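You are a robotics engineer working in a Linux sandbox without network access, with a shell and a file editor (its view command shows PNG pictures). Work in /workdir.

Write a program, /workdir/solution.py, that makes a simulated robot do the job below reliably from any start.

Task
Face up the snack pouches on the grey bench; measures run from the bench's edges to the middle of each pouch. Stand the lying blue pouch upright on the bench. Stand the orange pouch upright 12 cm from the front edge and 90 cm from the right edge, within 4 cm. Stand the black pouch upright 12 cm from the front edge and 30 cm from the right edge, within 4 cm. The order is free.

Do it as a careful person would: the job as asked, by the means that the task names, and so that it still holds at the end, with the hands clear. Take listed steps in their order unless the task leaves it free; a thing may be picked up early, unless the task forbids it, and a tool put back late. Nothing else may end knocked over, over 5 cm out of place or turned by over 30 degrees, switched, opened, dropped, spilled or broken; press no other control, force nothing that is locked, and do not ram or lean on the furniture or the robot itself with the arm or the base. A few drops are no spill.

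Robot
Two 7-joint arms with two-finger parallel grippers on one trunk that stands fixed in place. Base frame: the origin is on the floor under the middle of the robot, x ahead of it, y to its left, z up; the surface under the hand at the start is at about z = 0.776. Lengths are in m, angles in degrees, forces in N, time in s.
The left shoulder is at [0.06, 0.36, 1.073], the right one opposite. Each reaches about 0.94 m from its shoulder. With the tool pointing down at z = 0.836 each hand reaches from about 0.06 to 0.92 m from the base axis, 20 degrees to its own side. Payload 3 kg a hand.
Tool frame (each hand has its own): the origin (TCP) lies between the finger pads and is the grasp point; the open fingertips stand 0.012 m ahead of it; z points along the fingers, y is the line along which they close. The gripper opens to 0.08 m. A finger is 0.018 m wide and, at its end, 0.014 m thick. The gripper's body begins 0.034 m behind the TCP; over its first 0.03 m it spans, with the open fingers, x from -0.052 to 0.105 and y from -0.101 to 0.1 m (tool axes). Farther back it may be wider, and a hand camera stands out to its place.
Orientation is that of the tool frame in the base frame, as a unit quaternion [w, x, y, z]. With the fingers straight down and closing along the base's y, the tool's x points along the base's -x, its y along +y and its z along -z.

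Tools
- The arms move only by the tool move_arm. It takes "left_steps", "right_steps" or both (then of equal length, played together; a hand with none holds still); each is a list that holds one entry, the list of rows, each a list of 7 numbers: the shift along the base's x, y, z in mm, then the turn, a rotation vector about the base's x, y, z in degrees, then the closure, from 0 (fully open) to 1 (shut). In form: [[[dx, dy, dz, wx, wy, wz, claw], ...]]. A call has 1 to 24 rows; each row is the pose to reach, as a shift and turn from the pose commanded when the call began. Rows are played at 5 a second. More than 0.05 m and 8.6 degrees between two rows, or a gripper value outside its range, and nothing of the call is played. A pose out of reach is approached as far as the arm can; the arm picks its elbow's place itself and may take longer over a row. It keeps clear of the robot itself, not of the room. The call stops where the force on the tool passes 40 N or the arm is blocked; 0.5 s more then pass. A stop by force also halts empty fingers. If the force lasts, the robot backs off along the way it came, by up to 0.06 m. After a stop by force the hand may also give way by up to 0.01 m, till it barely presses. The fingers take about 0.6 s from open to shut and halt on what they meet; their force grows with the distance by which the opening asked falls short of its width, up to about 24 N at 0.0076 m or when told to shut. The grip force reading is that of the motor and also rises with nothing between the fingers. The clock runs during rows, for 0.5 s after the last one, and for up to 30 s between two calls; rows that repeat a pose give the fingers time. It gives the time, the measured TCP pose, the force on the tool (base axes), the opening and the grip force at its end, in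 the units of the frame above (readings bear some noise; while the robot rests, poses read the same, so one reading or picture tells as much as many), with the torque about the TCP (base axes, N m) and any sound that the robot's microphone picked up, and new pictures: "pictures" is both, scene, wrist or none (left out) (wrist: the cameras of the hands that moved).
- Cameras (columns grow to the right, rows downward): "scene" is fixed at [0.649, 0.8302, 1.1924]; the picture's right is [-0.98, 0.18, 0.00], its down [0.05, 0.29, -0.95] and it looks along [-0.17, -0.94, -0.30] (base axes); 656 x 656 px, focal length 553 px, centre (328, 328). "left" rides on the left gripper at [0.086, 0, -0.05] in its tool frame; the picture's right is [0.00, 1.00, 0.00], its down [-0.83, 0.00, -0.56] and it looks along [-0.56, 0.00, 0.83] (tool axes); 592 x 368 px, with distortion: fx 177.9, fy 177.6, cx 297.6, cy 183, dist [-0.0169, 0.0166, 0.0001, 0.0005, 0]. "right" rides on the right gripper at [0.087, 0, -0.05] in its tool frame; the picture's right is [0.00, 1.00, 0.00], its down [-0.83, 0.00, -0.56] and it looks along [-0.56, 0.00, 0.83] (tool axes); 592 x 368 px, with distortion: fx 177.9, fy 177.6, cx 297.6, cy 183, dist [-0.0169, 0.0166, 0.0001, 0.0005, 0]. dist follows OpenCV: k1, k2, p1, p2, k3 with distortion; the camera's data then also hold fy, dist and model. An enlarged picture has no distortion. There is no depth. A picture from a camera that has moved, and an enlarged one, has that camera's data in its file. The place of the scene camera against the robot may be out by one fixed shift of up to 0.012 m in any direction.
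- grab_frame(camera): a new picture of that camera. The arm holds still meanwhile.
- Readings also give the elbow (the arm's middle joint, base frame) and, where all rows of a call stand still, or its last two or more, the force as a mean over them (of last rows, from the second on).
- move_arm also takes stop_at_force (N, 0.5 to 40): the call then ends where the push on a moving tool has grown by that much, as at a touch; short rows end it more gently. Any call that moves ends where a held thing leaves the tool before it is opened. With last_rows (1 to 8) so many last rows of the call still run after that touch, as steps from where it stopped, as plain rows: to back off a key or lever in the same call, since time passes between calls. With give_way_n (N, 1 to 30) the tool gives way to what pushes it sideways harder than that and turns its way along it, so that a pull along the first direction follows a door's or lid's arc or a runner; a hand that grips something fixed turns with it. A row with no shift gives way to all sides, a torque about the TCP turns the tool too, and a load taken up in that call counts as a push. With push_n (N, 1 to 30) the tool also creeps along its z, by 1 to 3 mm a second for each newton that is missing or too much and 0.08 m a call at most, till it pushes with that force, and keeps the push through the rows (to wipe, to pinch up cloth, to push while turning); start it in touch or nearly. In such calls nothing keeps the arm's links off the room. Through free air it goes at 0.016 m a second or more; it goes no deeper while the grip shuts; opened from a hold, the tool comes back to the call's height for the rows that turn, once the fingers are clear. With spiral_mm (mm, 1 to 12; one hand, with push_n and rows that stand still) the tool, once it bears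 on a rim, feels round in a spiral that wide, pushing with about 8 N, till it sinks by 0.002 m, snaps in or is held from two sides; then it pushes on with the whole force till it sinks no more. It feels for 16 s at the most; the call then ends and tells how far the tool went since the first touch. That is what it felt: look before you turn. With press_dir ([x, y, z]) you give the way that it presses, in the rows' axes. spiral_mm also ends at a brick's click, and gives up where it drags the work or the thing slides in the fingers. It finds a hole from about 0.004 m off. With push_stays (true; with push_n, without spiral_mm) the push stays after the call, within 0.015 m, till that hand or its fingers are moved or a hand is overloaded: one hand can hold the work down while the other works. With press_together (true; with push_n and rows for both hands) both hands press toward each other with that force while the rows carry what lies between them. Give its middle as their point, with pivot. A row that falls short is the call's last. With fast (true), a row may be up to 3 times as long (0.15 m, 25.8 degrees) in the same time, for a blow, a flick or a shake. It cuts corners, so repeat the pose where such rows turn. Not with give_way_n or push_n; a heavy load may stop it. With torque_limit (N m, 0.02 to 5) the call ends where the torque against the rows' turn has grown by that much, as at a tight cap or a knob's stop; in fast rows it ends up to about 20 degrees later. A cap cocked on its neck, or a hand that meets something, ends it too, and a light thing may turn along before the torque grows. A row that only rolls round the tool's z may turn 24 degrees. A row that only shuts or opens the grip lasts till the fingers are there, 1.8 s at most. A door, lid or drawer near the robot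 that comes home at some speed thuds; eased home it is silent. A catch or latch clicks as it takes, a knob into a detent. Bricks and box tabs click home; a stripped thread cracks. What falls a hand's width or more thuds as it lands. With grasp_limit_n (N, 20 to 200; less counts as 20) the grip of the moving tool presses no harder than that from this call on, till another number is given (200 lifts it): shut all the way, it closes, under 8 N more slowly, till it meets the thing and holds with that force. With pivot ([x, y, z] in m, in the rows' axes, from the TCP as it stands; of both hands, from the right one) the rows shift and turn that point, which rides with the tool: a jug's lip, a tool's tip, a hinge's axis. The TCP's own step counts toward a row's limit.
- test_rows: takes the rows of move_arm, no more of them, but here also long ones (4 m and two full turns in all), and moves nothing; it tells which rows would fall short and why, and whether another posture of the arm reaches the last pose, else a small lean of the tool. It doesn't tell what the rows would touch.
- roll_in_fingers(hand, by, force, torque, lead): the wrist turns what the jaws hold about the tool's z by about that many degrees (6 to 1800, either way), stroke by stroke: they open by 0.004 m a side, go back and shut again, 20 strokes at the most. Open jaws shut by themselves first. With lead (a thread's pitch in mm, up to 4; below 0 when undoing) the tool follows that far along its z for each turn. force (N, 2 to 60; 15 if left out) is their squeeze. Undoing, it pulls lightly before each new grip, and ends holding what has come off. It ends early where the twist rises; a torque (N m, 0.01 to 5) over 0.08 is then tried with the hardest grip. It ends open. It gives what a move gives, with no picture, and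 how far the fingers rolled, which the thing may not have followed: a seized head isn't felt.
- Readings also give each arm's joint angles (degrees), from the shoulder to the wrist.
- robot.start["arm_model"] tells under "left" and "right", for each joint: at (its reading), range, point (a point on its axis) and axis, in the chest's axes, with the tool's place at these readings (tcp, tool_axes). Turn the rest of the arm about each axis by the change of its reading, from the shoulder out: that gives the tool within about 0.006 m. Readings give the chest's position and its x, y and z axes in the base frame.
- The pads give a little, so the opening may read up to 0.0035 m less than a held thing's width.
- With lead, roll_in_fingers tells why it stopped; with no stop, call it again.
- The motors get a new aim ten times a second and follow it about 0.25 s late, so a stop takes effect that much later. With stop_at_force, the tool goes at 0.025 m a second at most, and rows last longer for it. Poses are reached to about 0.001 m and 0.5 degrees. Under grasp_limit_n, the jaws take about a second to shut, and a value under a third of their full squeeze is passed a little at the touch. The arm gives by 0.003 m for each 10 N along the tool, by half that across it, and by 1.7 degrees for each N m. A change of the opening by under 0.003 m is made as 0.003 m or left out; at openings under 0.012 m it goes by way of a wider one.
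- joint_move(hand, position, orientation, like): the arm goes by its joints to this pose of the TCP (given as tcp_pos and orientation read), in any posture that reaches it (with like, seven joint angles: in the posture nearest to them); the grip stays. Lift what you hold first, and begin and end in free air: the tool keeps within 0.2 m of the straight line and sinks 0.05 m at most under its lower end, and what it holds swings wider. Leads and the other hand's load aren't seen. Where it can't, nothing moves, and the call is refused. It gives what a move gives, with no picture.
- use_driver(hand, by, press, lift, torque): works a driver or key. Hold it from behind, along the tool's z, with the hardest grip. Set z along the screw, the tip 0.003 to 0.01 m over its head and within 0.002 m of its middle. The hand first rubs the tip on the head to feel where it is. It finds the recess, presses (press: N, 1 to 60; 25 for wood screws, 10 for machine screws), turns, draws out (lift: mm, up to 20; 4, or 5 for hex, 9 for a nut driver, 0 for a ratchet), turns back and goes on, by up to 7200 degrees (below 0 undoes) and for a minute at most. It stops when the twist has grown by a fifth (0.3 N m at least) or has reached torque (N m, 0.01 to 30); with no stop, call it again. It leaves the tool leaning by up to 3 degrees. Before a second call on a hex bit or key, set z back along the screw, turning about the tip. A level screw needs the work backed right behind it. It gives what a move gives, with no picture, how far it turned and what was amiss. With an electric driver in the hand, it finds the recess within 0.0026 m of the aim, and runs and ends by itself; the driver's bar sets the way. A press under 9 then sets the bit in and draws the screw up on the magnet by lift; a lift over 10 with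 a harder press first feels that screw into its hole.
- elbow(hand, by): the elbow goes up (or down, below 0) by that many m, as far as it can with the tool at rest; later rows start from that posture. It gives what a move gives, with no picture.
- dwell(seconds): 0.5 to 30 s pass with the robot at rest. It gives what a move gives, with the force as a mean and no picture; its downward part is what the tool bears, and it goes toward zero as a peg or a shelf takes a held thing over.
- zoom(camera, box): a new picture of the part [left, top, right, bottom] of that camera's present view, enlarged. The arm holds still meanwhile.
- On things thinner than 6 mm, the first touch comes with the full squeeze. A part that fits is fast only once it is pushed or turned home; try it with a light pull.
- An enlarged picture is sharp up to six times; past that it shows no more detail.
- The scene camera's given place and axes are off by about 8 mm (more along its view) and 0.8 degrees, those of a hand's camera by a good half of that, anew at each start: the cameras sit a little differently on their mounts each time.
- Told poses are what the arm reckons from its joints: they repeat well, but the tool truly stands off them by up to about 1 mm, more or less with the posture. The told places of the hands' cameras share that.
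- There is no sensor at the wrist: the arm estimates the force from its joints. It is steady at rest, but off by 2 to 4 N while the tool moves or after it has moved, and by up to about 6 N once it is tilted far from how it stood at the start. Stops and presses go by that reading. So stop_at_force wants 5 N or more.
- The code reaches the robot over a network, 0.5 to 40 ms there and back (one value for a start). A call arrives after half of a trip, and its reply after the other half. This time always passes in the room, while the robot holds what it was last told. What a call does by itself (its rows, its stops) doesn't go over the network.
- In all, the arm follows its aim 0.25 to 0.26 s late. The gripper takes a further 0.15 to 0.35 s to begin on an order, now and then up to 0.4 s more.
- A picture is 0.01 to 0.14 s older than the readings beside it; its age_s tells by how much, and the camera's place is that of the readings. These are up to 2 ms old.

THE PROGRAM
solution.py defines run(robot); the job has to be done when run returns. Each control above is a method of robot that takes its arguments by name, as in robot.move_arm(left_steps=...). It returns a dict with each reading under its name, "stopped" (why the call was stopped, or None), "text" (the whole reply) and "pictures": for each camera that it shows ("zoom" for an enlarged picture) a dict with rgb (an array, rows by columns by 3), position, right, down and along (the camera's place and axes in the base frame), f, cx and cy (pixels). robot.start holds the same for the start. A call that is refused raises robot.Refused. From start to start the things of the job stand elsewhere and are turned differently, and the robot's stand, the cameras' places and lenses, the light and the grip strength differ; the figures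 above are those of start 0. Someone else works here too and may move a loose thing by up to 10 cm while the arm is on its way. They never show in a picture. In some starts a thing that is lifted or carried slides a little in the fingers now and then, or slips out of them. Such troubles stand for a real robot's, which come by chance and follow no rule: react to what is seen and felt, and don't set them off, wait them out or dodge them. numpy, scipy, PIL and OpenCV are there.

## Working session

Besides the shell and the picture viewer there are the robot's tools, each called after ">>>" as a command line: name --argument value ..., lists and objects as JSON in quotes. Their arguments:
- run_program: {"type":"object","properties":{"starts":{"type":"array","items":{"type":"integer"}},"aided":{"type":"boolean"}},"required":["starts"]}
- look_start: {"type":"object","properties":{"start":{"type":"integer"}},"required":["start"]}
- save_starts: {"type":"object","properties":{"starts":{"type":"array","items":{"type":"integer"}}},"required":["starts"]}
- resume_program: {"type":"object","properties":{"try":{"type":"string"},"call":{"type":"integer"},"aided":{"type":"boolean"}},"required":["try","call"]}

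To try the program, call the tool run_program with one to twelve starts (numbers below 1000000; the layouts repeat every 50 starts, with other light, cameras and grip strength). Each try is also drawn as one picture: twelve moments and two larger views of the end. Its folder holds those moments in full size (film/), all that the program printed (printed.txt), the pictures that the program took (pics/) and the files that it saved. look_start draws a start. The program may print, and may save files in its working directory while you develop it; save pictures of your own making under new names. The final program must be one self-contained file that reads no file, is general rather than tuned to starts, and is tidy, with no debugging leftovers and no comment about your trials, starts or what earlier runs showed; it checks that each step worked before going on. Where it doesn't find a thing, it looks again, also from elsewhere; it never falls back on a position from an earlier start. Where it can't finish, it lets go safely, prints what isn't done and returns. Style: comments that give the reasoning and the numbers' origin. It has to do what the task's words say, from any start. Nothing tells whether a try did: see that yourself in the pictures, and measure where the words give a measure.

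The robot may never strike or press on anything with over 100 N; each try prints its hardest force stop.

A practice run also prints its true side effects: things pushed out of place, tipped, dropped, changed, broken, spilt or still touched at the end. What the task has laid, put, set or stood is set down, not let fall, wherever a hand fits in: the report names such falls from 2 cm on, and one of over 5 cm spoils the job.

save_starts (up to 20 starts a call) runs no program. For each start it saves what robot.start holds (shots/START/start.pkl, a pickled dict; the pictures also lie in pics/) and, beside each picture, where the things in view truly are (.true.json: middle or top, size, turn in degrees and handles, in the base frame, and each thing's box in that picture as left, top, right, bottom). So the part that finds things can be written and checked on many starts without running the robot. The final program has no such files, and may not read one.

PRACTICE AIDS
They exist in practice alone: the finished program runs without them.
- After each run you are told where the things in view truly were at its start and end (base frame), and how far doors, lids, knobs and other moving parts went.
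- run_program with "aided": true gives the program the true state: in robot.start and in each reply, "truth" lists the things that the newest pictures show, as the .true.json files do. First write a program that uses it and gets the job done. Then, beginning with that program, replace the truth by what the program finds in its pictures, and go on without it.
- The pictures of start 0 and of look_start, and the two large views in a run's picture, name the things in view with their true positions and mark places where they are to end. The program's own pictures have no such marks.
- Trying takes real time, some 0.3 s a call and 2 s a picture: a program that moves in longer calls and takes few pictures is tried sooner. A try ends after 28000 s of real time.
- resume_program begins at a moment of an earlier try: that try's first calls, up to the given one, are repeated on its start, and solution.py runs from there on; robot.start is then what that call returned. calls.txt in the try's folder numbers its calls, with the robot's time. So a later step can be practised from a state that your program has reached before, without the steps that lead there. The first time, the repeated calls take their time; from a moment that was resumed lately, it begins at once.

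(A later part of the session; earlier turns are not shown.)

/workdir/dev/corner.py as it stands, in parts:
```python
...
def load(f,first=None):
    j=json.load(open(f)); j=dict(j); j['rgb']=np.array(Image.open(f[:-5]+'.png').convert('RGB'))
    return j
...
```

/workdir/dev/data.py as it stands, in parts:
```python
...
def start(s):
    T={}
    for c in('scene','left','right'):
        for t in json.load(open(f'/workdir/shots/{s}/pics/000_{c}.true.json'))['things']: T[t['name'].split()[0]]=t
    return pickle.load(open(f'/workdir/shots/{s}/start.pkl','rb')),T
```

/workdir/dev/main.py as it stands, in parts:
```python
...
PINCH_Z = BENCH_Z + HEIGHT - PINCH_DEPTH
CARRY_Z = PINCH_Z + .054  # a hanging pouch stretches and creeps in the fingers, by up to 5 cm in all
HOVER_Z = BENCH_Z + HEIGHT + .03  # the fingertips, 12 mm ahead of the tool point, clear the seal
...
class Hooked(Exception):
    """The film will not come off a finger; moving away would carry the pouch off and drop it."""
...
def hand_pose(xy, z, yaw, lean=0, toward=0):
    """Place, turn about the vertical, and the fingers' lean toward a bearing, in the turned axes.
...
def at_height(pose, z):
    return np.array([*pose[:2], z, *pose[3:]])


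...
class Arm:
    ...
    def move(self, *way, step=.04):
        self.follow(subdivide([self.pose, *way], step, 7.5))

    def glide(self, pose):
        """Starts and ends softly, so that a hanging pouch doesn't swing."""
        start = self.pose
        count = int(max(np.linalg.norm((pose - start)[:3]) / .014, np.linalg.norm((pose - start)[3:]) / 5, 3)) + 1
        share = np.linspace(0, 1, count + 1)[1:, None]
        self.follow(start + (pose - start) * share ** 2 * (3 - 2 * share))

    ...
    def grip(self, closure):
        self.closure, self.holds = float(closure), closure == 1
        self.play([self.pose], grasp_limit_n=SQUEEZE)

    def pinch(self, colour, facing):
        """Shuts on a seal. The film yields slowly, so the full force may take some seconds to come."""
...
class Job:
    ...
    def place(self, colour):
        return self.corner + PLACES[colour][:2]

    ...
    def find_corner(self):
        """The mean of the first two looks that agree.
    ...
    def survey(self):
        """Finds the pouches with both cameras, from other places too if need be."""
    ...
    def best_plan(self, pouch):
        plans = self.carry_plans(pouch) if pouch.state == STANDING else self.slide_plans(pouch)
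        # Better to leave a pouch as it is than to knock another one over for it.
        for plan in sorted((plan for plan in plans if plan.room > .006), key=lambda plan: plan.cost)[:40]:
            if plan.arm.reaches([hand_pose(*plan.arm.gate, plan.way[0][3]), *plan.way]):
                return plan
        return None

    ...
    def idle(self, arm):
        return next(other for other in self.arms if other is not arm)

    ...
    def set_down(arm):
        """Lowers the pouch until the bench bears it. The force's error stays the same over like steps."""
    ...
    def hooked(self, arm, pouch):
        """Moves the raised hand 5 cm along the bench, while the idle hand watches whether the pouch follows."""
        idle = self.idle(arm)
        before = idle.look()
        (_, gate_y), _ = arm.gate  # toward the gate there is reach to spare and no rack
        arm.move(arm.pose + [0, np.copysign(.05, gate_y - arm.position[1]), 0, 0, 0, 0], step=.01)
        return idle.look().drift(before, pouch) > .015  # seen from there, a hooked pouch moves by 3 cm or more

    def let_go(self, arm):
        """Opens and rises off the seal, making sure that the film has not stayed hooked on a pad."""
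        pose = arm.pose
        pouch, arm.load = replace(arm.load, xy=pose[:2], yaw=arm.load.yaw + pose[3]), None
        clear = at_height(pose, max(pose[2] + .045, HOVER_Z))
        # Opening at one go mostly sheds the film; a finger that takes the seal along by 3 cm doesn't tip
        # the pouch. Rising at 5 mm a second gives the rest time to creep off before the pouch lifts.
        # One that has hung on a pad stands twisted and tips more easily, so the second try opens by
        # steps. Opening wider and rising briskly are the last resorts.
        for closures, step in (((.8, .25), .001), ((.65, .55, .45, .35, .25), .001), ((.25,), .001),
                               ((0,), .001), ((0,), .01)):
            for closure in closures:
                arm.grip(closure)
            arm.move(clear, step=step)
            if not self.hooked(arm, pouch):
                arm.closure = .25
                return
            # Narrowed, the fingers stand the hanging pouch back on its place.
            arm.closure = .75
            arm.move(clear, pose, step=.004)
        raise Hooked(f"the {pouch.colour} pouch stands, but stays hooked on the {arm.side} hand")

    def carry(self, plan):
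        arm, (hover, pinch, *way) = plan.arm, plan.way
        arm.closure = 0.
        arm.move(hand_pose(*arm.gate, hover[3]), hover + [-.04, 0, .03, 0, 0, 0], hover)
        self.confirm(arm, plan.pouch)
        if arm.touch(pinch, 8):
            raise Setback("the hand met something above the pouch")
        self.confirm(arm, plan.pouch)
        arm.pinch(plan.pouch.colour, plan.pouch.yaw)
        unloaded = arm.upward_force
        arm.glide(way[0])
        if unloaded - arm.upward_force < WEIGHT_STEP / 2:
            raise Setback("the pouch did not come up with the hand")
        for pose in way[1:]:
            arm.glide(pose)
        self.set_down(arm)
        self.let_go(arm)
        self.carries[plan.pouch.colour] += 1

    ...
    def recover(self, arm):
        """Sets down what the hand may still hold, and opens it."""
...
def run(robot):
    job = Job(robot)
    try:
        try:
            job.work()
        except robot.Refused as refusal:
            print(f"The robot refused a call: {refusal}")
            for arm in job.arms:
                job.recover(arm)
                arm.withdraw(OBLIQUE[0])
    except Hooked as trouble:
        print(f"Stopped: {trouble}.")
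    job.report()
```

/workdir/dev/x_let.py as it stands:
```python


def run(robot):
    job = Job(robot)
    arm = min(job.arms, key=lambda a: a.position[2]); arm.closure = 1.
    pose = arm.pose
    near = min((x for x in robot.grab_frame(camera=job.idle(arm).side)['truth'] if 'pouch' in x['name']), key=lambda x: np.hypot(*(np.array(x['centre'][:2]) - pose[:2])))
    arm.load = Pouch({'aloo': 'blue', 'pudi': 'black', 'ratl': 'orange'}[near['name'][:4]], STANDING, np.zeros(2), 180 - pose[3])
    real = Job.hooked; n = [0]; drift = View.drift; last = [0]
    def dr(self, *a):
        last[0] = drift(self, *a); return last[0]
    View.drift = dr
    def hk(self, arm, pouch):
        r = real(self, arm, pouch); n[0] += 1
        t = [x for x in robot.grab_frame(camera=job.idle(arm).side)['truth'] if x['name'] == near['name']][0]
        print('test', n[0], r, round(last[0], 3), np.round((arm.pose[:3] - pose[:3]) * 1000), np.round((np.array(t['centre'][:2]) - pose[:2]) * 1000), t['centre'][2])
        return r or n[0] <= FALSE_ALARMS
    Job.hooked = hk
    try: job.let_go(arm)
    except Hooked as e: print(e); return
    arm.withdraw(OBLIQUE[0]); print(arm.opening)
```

>>> resume_program --try "042_start75" --call 95 --aided true

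```text
start 75: the program ran to its end; ended at 141 s after 13 calls; force stops 0; side effects: none; picture: runs/099_start75/film.png
truly, at the start (base frame, m): aloo sev pouch middle [0.599, 0.03, 0.814], turned -90.0 degrees; filling bench top [0.8, 0.31, 0.776], turned -90.0 degrees; ratlami sev pouch middle [0.681, 0.208, 0.917], turned -11.0 degrees; pudina mix pouch middle [0.778, -0.276, 0.917], turned -38.0 degrees; lid middle [0.725, 0.515, 0.835], turned -88.0 degrees; vanilla round pack middle [0.52, 0.6, 0.798], turned -90.0 degrees; food box middle [0.725, 0.515, 0.806], turned -88.0 degrees
truly, at the end (base frame, m): aloo sev pouch middle [0.599, 0.03, 0.814], turned -90.0 degrees; filling bench top [0.8, 0.31, 0.776], turned -90.0 degrees; ratlami sev pouch middle [0.681, 0.208, 0.917], turned -11.0 degrees; pudina mix pouch middle [0.528, -0.238, 0.917]
  start: hand [0, 0] 1.026 w 0.08 Fz 4.5 pouch [-30, 9] z 0.913 top 1.061 turn None
  hang: hand [0, -1] 1.108 w 0.04 Fz -4.2 pouch [-29, -4] z 0.963 top 1.119 turn None
S 1.0450000000000002
repinch
  shut: hand [0, 1] 1.025 w 0.0012 Fz 2.6 pouch [-20, -3] z 0.913 top 1.042 turn None
  end: hand [0, 0] 1.099 w 0.0602 Fz -0.2 pouch [-19, -1] z 0.917 top 1.059 turn None
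FREE
```

>>> resume_program --try "042_start78" --call 98 --aided true

```text
start 78: the program ran to its end; ended at 145 s after 13 calls; force stops 0; side effects: none; picture: runs/100_start78/film.png
truly, at the start (base frame, m): aloo sev pouch middle [0.599, 0.03, 0.814], turned -90.0 degrees; filling bench top [0.8, 0.31, 0.776], turned -90.0 degrees; ratlami sev pouch middle [0.749, 0.236, 0.917], turned -30.0 degrees; pudina mix pouch middle [0.771, -0.419, 0.917], turned -87.0 degrees; lid middle [0.725, 0.515, 0.835], turned -88.0 degrees; food box middle [0.725, 0.515, 0.806], turned -88.0 degrees; vanilla round pack middle [0.52, 0.6, 0.798], turned -90.0 degrees
truly, at the end (base frame, m): aloo sev pouch middle [0.599, 0.03, 0.814], turned -90.0 degrees; filling bench top [0.8, 0.31, 0.776], turned -90.0 degrees; ratlami sev pouch middle [0.749, 0.236, 0.917], turned -30.0 degrees; pudina mix pouch middle [0.522, -0.237, 0.917]
  start: hand [0, 0] 1.026 w 0.0798 Fz 0.8 pouch [-51, 0] z 0.915 top 1.055 turn None
  hang: hand [0, -1] 1.108 w 0.0398 Fz -6.1 pouch [-28, 1] z 0.974 top 1.117 turn None
S 1.0340000000000003
repinch
  shut: hand [0, 0] 1.015 w 0.0008 Fz 1.3 pouch [-23, -1] z 0.914 top 1.055 turn None
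  end: hand [0, 0] 1.100 w 0.0602 Fz -1.8 pouch [-29, -5] z 0.917 top 1.059 turn None
FREE
```

```bash
cd /workdir && cat > dev/x_cycle2.py <<'E'


def run(robot):
    global SQUEEZE
    job = Job(robot)
    def truth(arm, key='pudi'):
        T = robot.grab_frame(camera=job.idle(arm).side)['truth']
        return next((x for x in T if x['name'][:4] == key), None)
    job.corner = job.find_corner(); job.survey()
    plan = job.best_plan(job.pouches['black'])
    arm = plan.arm; goal = job.place('black')
    notes = []; last = [None]; count = [int(abs(robot.start['right_tcp_pos'][0]) * 1e4) % 2]; false = [0]
    def let_go(self, arm):
        global SQUEEZE
        SQUEEZE = 22
        pose = arm.pose
        pouch, arm.load = replace(arm.load, xy=pose[:2], yaw=arm.load.yaw + pose[3]), None
        notes.append(f"z{int(1000 * pose[2]) - 1000}")
        for attempt in range(5):
            clear = at_height(pose, max(arm.position[2] + .045, pose[2] + .045, HOVER_Z))
            arm.grip(.8); arm.grip(.25)
            arm.move(clear, step=.001 if attempt else .003)
            r = self.hooked(arm, pouch); t = last[0] = truth(arm)
            d = np.round((np.array(t['centre'][:2]) - pouch.xy) * 1000).astype(int)
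            up = t['centre'][2] > .921
            notes.append(f"{'H' if r else 'f'}{d[0]},{d[1]}" + ('' if r == up and t['centre'][2] > .9 else f"!{t['centre'][2]}"))
            if not r and not (false[0] and attempt == 0):
                return
            if attempt == 0: count[0] += 1
            arm.closure = .75
            arm.move(clear, at_height(pose, max(pose[2] - .02, PINCH_Z - .012)), step=.004)
            arm.grip(1); arm.grip(1)
            notes.append('LR'[count[0] % 2])
            if count[0] % 2 == 0:
                arm.glide(at_height(pose, CARRY_Z)); self.set_down(arm)
        raise Hooked()
    Job.let_go = let_go
    yaw = plan.way[-1][3]
    for k in range(10):
        notes.clear(); SQUEEZE = 200; false[0] = k in (4, 8)
        try:
            if k == 0: job.carry(plan)
            else:
                t = last[0]
                if t['centre'][2] < .9: print('TOPPLED'); break
                xy = np.array(t['centre'][:2]); arm.closure = 0.
                arm.move(hand_pose(xy, HOVER_Z, yaw), hand_pose(xy, PINCH_Z + .008 * (k % 2), yaw), step=.03)
                arm.pinch('black', 180)
                arm.move(hand_pose(xy, CARRY_Z, yaw), hand_pose(goal + (.03, 0), CARRY_Z, yaw + 20), hand_pose(goal + (.03, 0), CARRY_Z, yaw), step=.012)
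                job.set_down(arm); job.let_go(arm)
        except Setback as e:
            notes.append('SB'); job.recover(arm); last[0] = truth(arm)
        except Hooked as e:
            print(' '.join(notes) + ' STUCK'); break
        print(' '.join(notes), end=' | ')
    print()
E
cat dev/main.py dev/x_cycle2.py > solution.py
```

```text
(no output)
```

>>> run_program --starts '[1,100,102,108,20,21,25,28,74,75,76,78]' --aided true

```text
start 1: the program ran to its end; ended at 288 s after 215 calls; force stops 0; side effects: pudina mix pouch was let fall 2 cm into its place; picture: runs/101_start1/film.png
truly, at the start (base frame, m): aloo sev pouch middle [0.649, 0.03, 0.814], turned -90.0 degrees; filling bench top [0.85, 0.31, 0.776], turned -90.0 degrees; ratlami sev pouch middle [0.754, 0.221, 0.917], turned -19.0 degrees; pudina mix pouch middle [0.815, -0.436, 0.917], turned -47.0 degrees
truly, at the end (base frame, m): aloo sev pouch middle [0.649, 0.03, 0.814], turned -90.0 degrees; filling bench top [0.85, 0.31, 0.776], turned -90.0 degrees; ratlami sev pouch middle [0.754, 0.221, 0.917], turned -19.0 degrees; pudina mix pouch middle [0.595, -0.245, 0.914]
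z65 f-18,-6 | z32 f-6,5 | z37 f-8,-6 | z42 f-5,2 | z42 f-4,4 R f-5,4 | z28 f-7,-2 | z38 f-6,9 | z32 f-8,-8 | z47 f-5,1 L SB | SB z82 f-6,-14 |

start 100: the program ran to its end; ended at 287 s after 220 calls; force stops 0; side effects: none; picture: runs/101_start100/film.png
truly, at the start (base frame, m): aloo sev pouch middle [0.599, -0.02, 0.814], turned -90.0 degrees; filling bench top [0.8, 0.26, 0.776], turned -90.0 degrees; ratlami sev pouch middle [0.755, 0.176, 0.917], turned -165.0 degrees; pudina mix pouch middle [0.758, -0.374, 0.917], turned 61.0 degrees
truly, at the end (base frame, m): aloo sev pouch middle [0.599, -0.02, 0.814], turned -90.0 degrees; filling bench top [0.8, 0.26, 0.776], turned -90.0 degrees; ratlami sev pouch middle [0.755, 0.176, 0.917], turned -165.0 degrees; pudina mix pouch middle [0.543, -0.286, 0.917]
z38 f-5,-9 | z53 f-7,4 | z32 f-7,-2 | z37 f-6,3 | z56 f-4,-3 L SB | z52 f-5,5 | z38 f-6,1 | z37 f-6,0 | z38 f-8,-1 R f-9,-1 | z42 f-7,1 |

start 102: the program ran to its end; ended at 329 s after 251 calls; force stops 0; side effects: none; picture: runs/101_start102/film.png
truly, at the start (base frame, m): aloo sev pouch middle [0.549, 0.08, 0.814], turned -90.0 degrees; filling bench top [0.75, 0.36, 0.776], turned -90.0 degrees; ratlami sev pouch middle [0.713, 0.31, 0.917], turned 178.0 degrees; pudina mix pouch middle [0.727, -0.144, 0.917], turned 19.0 degrees; lid middle [0.675, 0.565, 0.835], turned -88.0 degrees; food box middle [0.675, 0.565, 0.806], turned -88.0 degrees; vanilla round pack middle [0.47, 0.65, 0.798], turned -90.0 degrees
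truly, at the end (base frame, m): aloo sev pouch middle [0.549, 0.08, 0.814], turned -90.0 degrees; filling bench top [0.75, 0.36, 0.776], turned -90.0 degrees; ratlami sev pouch middle [0.713, 0.31, 0.917], turned 178.0 degrees; pudina mix pouch middle [0.497, -0.176, 0.917]
z37 f-5,1 | z32 f-8,6 | z38 f-5,-2 | z26 f-7,-1 | z32 f-8,-5 L f-2,-8 | z52 f-8,3 | z32 f-9,7 | z37 f-7,2 | z32 f-9,3 R f-9,3 | z37 f-6,4 |

start 108: the program ran to its end; ended at 326 s after 247 calls; force stops 0; side effects: none; picture: runs/101_start108/film.png
truly, at the start (base frame, m): aloo sev pouch middle [0.549, 0.03, 0.814], turned -90.0 degrees; filling bench top [0.75, 0.31, 0.776], turned -90.0 degrees; ratlami sev pouch middle [0.725, 0.265, 0.917], turned 172.0 degrees; pudina mix pouch middle [0.708, -0.386, 0.917], turned 161.0 degrees; lid middle [0.675, 0.515, 0.835], turned -88.0 degrees; food box middle [0.675, 0.515, 0.806], turned -88.0 degrees; vanilla round pack middle [0.47, 0.6, 0.798], turned -90.0 degrees
truly, at the end (base frame, m): aloo sev pouch middle [0.549, 0.03, 0.814], turned -90.0 degrees; ratlami sev pouch middle [0.725, 0.265, 0.917], turned 172.0 degrees; pudina mix pouch middle [0.493, -0.235, 0.917]
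z37 f-4,1 | z36 f-8,8 | z26 f-4,-1 | z27 f-6,-5 | z53 f-33,7 L f-33,7 | z37 f-6,5 | z42 f-4,-3 | z42 f-5,1 | z32 f-6,1 R f-8,1 | z47 f-6,1 |

start 20: the program ran to its end; ended at 323 s after 241 calls; force stops 0; side effects: none; picture: runs/101_start20/film.png
truly, at the start (base frame, m): aloo sev pouch middle [0.549, 0.03, 0.814], turned -90.0 degrees; filling bench top [0.75, 0.31, 0.776], turned -90.0 degrees; ratlami sev pouch middle [0.678, 0.197, 0.917], turned 171.0 degrees; pudina mix pouch middle [0.744, -0.378, 0.917], turned -110.0 degrees; lid middle [0.675, 0.515, 0.835], turned -88.0 degrees; food box middle [0.675, 0.515, 0.806], turned -88.0 degrees
truly, at the end (base frame, m): aloo sev pouch middle [0.549, 0.03, 0.814], turned -90.0 degrees; filling bench top [0.75, 0.31, 0.776], turned -90.0 degrees; ratlami sev pouch middle [0.678, 0.197, 0.917], turned 171.0 degrees; pudina mix pouch middle [0.488, -0.235, 0.917]
z42 f-7,0 | z37 f-7,4 | z41 f-12,-24 | z38 f-3,2 | z32 f-7,-3 R f-7,-3 | z38 f-6,10 | z37 f-5,-5 | z38 f-4,-3 | z37 f-6,-3 L f-11,10 | z52 f-7,5 |

start 21: the program ran to its end; ended at 289 s after 225 calls; force stops 0; side effects: none; picture: runs/101_start21/film.png
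truly, at the start (base frame, m): aloo sev pouch middle [0.649, 0.08, 0.814], turned -90.0 degrees; ratlami sev pouch middle [0.768, 0.306, 0.917], turned 20.0 degrees; pudina mix pouch middle [0.815, -0.365, 0.917], turned -46.0 degrees; lid middle [0.775, 0.565, 0.835], turned -88.0 degrees; food box middle [0.775, 0.565, 0.806], turned -88.0 degrees
truly, at the end (base frame, m): aloo sev pouch middle [0.649, 0.08, 0.814], turned -90.0 degrees; ratlami sev pouch middle [0.768, 0.306, 0.917], turned 20.0 degrees; pudina mix pouch middle [0.59, -0.205, 0.916]
z42 f-5,-6 | z41 f-5,-1 | z38 f-6,4 | z37 f-5,3 | z32 f-7,5 R f-7,5 | z42 f-7,1 | z57 f-7,-4 | z42 f-4,2 | z33 f-4,11 L SB | z32 f-10,-16 |

start 25: the program ran to its end; ended at 325 s after 253 calls; force stops 0; side effects: none; picture: runs/101_start25/film.png
truly, at the start (base frame, m): aloo sev pouch middle [0.599, 0.03, 0.814], turned -90.0 degrees; filling bench top [0.8, 0.31, 0.776], turned -90.0 degrees; ratlami sev pouch middle [0.681, 0.208, 0.917], turned -11.0 degrees; pudina mix pouch middle [0.778, -0.276, 0.917], turned -38.0 degrees; lid middle [0.725, 0.515, 0.835], turned -88.0 degrees; vanilla round pack middle [0.52, 0.6, 0.798], turned -90.0 degrees; food box middle [0.725, 0.515, 0.806], turned -88.0 degrees
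truly, at the end (base frame, m): aloo sev pouch middle [0.599, 0.03, 0.814], turned -90.0 degrees; filling bench top [0.8, 0.31, 0.776], turned -90.0 degrees; ratlami sev pouch middle [0.681, 0.208, 0.917], turned -11.0 degrees; pudina mix pouch middle [0.548, -0.235, 0.917]
z32 f-5,-5 | z37 f-4,1 | z27 f-5,8 | z27 f-9,1 | z31 f-7,-1 R f-8,-1 | z52 f-5,9 | z37 f-44,-3 | z33 f-3,9 | z32 f-10,-2 L f-7,9 | z28 f-1,2 |

start 28: the program ran to its end; ended at 308 s after 234 calls; force stops 0; side effects: none; picture: runs/101_start28/film.png
truly, at the start (base frame, m): aloo sev pouch middle [0.599, 0.03, 0.814], turned -90.0 degrees; filling bench top [0.8, 0.31, 0.776], turned -90.0 degrees; ratlami sev pouch middle [0.749, 0.236, 0.917], turned -30.0 degrees; pudina mix pouch middle [0.771, -0.419, 0.917], turned -87.0 degrees; lid middle [0.725, 0.515, 0.835], turned -88.0 degrees
truly, at the end (base frame, m): aloo sev pouch middle [0.599, 0.03, 0.814], turned -90.0 degrees; filling bench top [0.8, 0.31, 0.776], turned -90.0 degrees; ratlami sev pouch middle [0.749, 0.236, 0.917], turned -30.0 degrees; pudina mix pouch middle [0.537, -0.237, 0.916]
z46 f-5,-11 | z43 f-5,6 | z37 f-6,-3 | z37 f-6,3 | z37 f-6,6 R f0,3 | z43 f-5,-1 | z37 f-8,3 | z21 f-8,11 | z37 f-3,-2 L SB | z21 f-14,2 |

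start 74: the program ran to its end; ended at 290 s after 221 calls; force stops 0; side effects: none; picture: runs/101_start74/film.png
truly, at the start (base frame, m): aloo sev pouch middle [0.549, -0.02, 0.814], turned -90.0 degrees; filling bench top [0.75, 0.26, 0.776], turned -90.0 degrees; ratlami sev pouch middle [0.704, 0.23, 0.917], turned -163.0 degrees; pudina mix pouch middle [0.731, -0.317, 0.917], turned 69.0 degrees; lid middle [0.675, 0.465, 0.835], turned -88.0 degrees; food box middle [0.675, 0.465, 0.806], turned -88.0 degrees; vanilla round pack middle [0.47, 0.55, 0.798], turned -90.0 degrees
truly, at the end (base frame, m): aloo sev pouch middle [0.549, -0.02, 0.814], turned -90.0 degrees; filling bench top [0.75, 0.26, 0.776], turned -90.0 degrees; ratlami sev pouch middle [0.704, 0.23, 0.917], turned -163.0 degrees; pudina mix pouch middle [0.491, -0.285, 0.917]
z36 f-6,-4 | z37 f-7,1 | z36 f-6,8 | z37 f-4,4 | z42 f-6,-4 L SB | SB z82 f-2,-1 | z33 f-6,-2 | z42 f-3,0 | z38 f-5,0 R f-5,1 | z38 f-8,2 |

start 75: the program ran to its end; ended at 287 s after 223 calls; force stops 0; side effects: none; picture: runs/101_start75/film.png
truly, at the start (base frame, m): aloo sev pouch middle [0.599, 0.03, 0.814], turned -90.0 degrees; filling bench top [0.8, 0.31, 0.776], turned -90.0 degrees; ratlami sev pouch middle [0.681, 0.208, 0.917], turned -11.0 degrees; pudina mix pouch middle [0.778, -0.276, 0.917], turned -38.0 degrees; lid middle [0.725, 0.515, 0.835], turned -88.0 degrees; vanilla round pack middle [0.52, 0.6, 0.798], turned -90.0 degrees; food box middle [0.725, 0.515, 0.806], turned -88.0 degrees
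truly, at the end (base frame, m): aloo sev pouch middle [0.599, 0.03, 0.814], turned -90.0 degrees; filling bench top [0.8, 0.31, 0.776], turned -90.0 degrees; ratlami sev pouch middle [0.681, 0.208, 0.917], turned -11.0 degrees; pudina mix pouch middle [0.54, -0.23, 0.916]
z37 f-7,5 | z42 f-7,5 | z38 f-4,3 | z32 f-7,4 | z37 f-6,36 R f-7,36 | z37 f-9,2 | z57 f-8,-5 | z38 f-3,3 | z57 f-6,-5 L SB | z53 f-10,7 |

start 76: the program ran to its end; ended at 273 s after 206 calls; force stops 0; side effects: none; picture: runs/101_start76/film.png
truly, at the start (base frame, m): aloo sev pouch middle [0.549, 0.08, 0.814], turned -90.0 degrees; filling bench top [0.75, 0.36, 0.776], turned -90.0 degrees; ratlami sev pouch middle [0.654, 0.352, 0.917], turned 48.0 degrees; pudina mix pouch middle [0.713, -0.27, 0.917], turned -137.0 degrees; lid middle [0.675, 0.565, 0.835], turned -88.0 degrees; vanilla round pack middle [0.47, 0.65, 0.798], turned -90.0 degrees; food box middle [0.675, 0.565, 0.806], turned -88.0 degrees
truly, at the end (base frame, m): aloo sev pouch middle [0.549, 0.08, 0.814], turned -90.0 degrees; ratlami sev pouch middle [0.654, 0.352, 0.917], turned 48.0 degrees; pudina mix pouch middle [0.49, -0.187, 0.917]
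z47 f-3,2 | z62 f-6,0 | z31 f-1,-10 | z31 f-6,-7 | z52 f-4,9 L SB | z26 f-27,-7 | SB z82 f-27,-7 | z57 f-2,9 | z43 f-6,4 R f-7,4 | z57 f-5,2 |

start 78: the program ran to its end; ended at 290 s after 220 calls; force stops 0; side effects: none; picture: runs/101_start78/film.png
truly, at the start (base frame, m): aloo sev pouch middle [0.599, 0.03, 0.814], turned -90.0 degrees; filling bench top [0.8, 0.31, 0.776], turned -90.0 degrees; ratlami sev pouch middle [0.749, 0.236, 0.917], turned -30.0 degrees; pudina mix pouch middle [0.771, -0.419, 0.917], turned -87.0 degrees; lid middle [0.725, 0.515, 0.835], turned -88.0 degrees; food box middle [0.725, 0.515, 0.806], turned -88.0 degrees; vanilla round pack middle [0.52, 0.6, 0.798], turned -90.0 degrees
truly, at the end (base frame, m): aloo sev pouch middle [0.599, 0.03, 0.814], turned -90.0 degrees; filling bench top [0.8, 0.31, 0.776], turned -90.0 degrees; ratlami sev pouch middle [0.749, 0.236, 0.917], turned -30.0 degrees; pudina mix pouch middle [0.548, -0.232, 0.917]
z41 f-4,11 | z31 f-7,4 | z38 f-7,2 | z42 f-4,-7 | z43 f-7,0 L SB | SB z81 f0,1 | z37 f-6,5 | z52 f-6,1 | z34 f-5,-1 R f-5,-2 | z38 f-4,1 |
```

```bash
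cd /workdir && python3 - <<'E'
s=open('dev/main.py').read()
a=s.index("        # Opening at one go mostly sheds the film;")
b=s.index("    def carry(self, plan):")
new='''        deeper = at_height(pose, max(pose[2] - .02, PINCH_Z - .012))  # lower, the hand's body would crush the seal
        for attempt in range(6):
            # Opening at one go mostly sheds the film; a finger that takes the seal along by 3 cm doesn't
            # tip the pouch. Rising at 5 mm a second gives the rest time to creep off before the pouch lifts.
            # Film that bears the pouch's weight even so comes loose under a fresh pinch from deeper down.
            for closure in (1, 1, .8, .25) if attempt else (.8, .25):
                arm.grip(closure)
            arm.move(clear, step=.001)
            if not self.hooked(arm, pouch):
                return
            arm.closure = .75  # narrowed, the fingers stand the hanging pouch back on its place
            arm.move(clear, deeper, step=.004)
        self.pouches[pouch.colour] = pouch
        raise Hooked(f"the {arm.side} hand is not clear, since the {pouch.colour} pouch stays hooked on it")

'''
s=s[:a]+new+s[b:]
s=s.replace('''        print(f"Stopped: {trouble}.")''','''        print(f"Not done: {trouble}.")''')
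open('dev/main.py','w').write(s)
E
awk 'length>120' dev/main.py; grep -n "def let_go" -A22 dev/main.py; python3 - <<'E'
from PIL import Image
W=Image.new('RGB',(1280,1200))
for i,n in enumerate((131,139)):
    W.paste(Image.open(f'/workdir/runs/094_start{n}/film.png').crop((0,0,1280,600)),(0,600*i))
W.save('/workdir/dev/v.png')
E
```

```text
654:    def let_go(self, arm):
655-        """Opens and rises off the seal, making sure that the film has not stayed hooked on a pad."""
656-        pose = arm.pose
657-        pouch, arm.load = replace(arm.load, xy=pose[:2], yaw=arm.load.yaw + pose[3]), None
658-        clear = at_height(pose, max(pose[2] + .045, HOVER_Z))
659-        deeper = at_height(pose, max(pose[2] - .02, PINCH_Z - .012))  # lower, the hand's body would crush the seal
660-        for attempt in range(6):
661-            # Opening at one go mostly sheds the film; a finger that takes the seal along by 3 cm doesn't
662-            # tip the pouch. Rising at 5 mm a second gives the rest time to creep off before the pouch lifts.
663-            # Film that bears the pouch's weight even so comes loose under a fresh pinch from deeper down.
664-            for closure in (1, 1, .8, .25) if attempt else (.8, .25):
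665-                arm.grip(closure)
666-            arm.move(clear, step=.001)
667-            if not self.hooked(arm, pouch):
668-                return
669-            arm.closure = .75  # narrowed, the fingers stand the hanging pouch back on its place
670-            arm.move(clear, deeper, step=.004)
671-        self.pouches[pouch.colour] = pouch
672-        raise Hooked(f"the {arm.side} hand is not clear, since the {pouch.colour} pouch stays hooked on it")
673-
674-    def carry(self, plan):
675-        arm, (hover, pinch, *way) = plan.arm, plan.way
676-        arm.closure = 0.
```

View /workdir/dev/v.png

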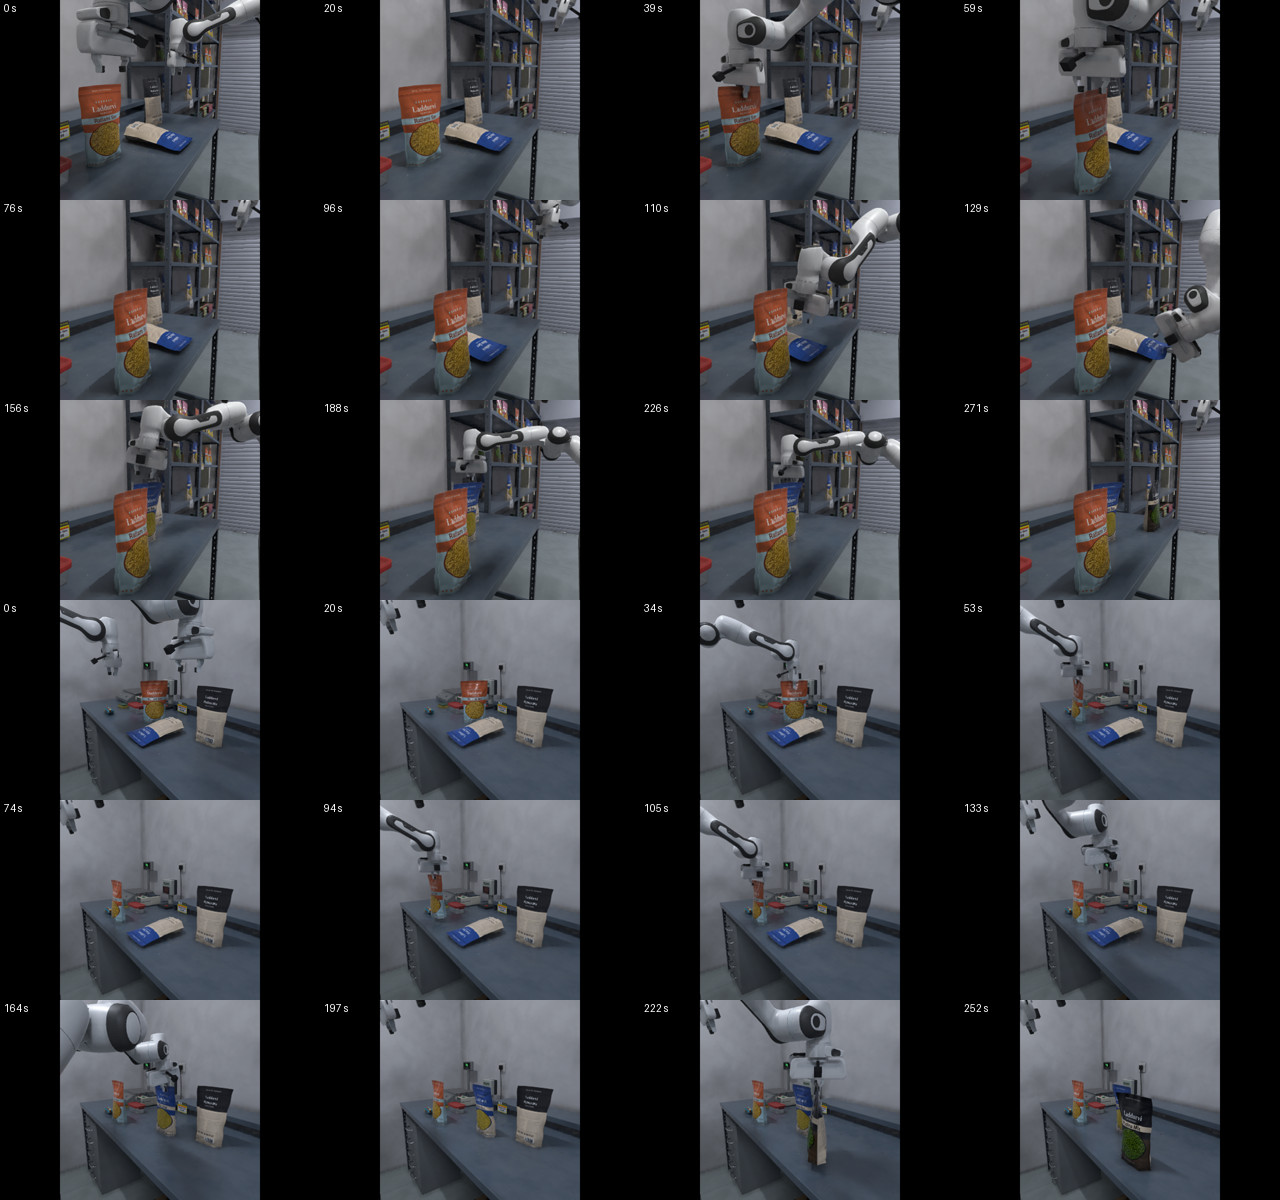

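```bash
cd /workdir && cat dev/main.py dev/x_let.py > solution.py && echo "FALSE_ALARMS = 0" >> solution.py
```

```text
(no output)
```

>>> resume_program --try "094_start129" --call 62 --aided true

```text
start 129: the program ran to its end; ended at 143 s after 10 calls; force stops 0; side effects: none; picture: runs/102_start129/film.png
truly, at the start (base frame, m): aloo sev pouch middle [0.599, -0.02, 0.814], turned -90.0 degrees; filling bench top [0.8, 0.26, 0.776], turned -90.0 degrees; ratlami sev pouch middle [0.673, 0.31, 0.917], turned -179.0 degrees; pudina mix pouch middle [0.787, -0.32, 0.917], turned 166.0 degrees; lid middle [0.725, 0.465, 0.835], turned -88.0 degrees; food box middle [0.725, 0.465, 0.806], turned -88.0 degrees; vanilla round pack middle [0.52, 0.55, 0.798], turned -90.0 degrees
truly, at the end (base frame, m): aloo sev pouch middle [0.645, 0.02, 0.916]; filling bench top [0.8, 0.26, 0.776], turned -90.0 degrees; ratlami sev pouch middle [0.52, 0.306, 0.917]; pudina mix pouch middle [0.787, -0.32, 0.917], turned 166.0 degrees
truly, parts that move: print key slides from 0 (shut) to 3 (open) mm: -0 at the start, -0 to -0 on the way, -0 at the end; scanner clear key slides from 0 (shut) to 3 (open) mm: -0 at the start, -0 to -0 on the way, -0 at the end; label printer switch slides from 0 (shut) to 12 (open) mm: 12 at the start, 12 to 12 on the way, 12 at the end
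test 1 False 0.0 [  0. -50.  45.] [-17.  12.] 0.916
0.0604
```

```bash
cd /workdir && cat dev/main.py > solution.py && sed 's/^    pose = arm.pose$/    arm.closure = .75; arm.move(at_height(arm.pose, 1.055), step=.004); pose = arm.pose/' dev/x_let.py >> solution.py && echo "FALSE_ALARMS = 0" >> solution.py && grep -n "1.055" solution.py
```

```text
815:    arm.closure = .75; arm.move(at_height(arm.pose, 1.055), step=.004); pose = arm.pose
```

>>> resume_program --try "094_start129" --call 66 --aided true

```text
start 129: the program ran to its end; ended at 189 s after 24 calls; force stops 0; side effects: none; picture: runs/103_start129/film.png
truly, at the start (base frame, m): aloo sev pouch middle [0.599, -0.02, 0.814], turned -90.0 degrees; filling bench top [0.8, 0.26, 0.776], turned -90.0 degrees; ratlami sev pouch middle [0.673, 0.31, 0.917], turned -179.0 degrees; pudina mix pouch middle [0.787, -0.32, 0.917], turned 166.0 degrees; lid middle [0.725, 0.465, 0.835], turned -88.0 degrees; food box middle [0.725, 0.465, 0.806], turned -88.0 degrees; vanilla round pack middle [0.52, 0.55, 0.798], turned -90.0 degrees
truly, at the end (base frame, m): aloo sev pouch middle [0.638, -0.014, 0.916]; filling bench top [0.8, 0.26, 0.776], turned -90.0 degrees; ratlami sev pouch middle [0.52, 0.306, 0.917]; pudina mix pouch middle [0.787, -0.32, 0.917], turned 166.0 degrees
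test 1 True 0.057 [  0. -50.  44.] [-34. -53.] 0.948
test 2 False 0.0 [ -1. -50.  45.] [-24. -22.] 0.916
0.0604
```

```bash
cd /workdir && cp dev/main.py dev/main_v10.py && cp dev/main.py solution.py && python3 -c "import solution" && cat > dev/err.py <<'E'
import sys, numpy as np
for line in sys.stdin:
    k, cx, cy, ox, oy, bx, by = map(float, line.split()); c = np.array([cx, cy])
    print(int(k), round(100*np.linalg.norm(np.array([ox,oy])-c-(-.28,.05)),1), round(100*np.linalg.norm(np.array([bx,by])-c-(-.28,-.55)),1), end=' | ')
E
```

```text
(no output)
```

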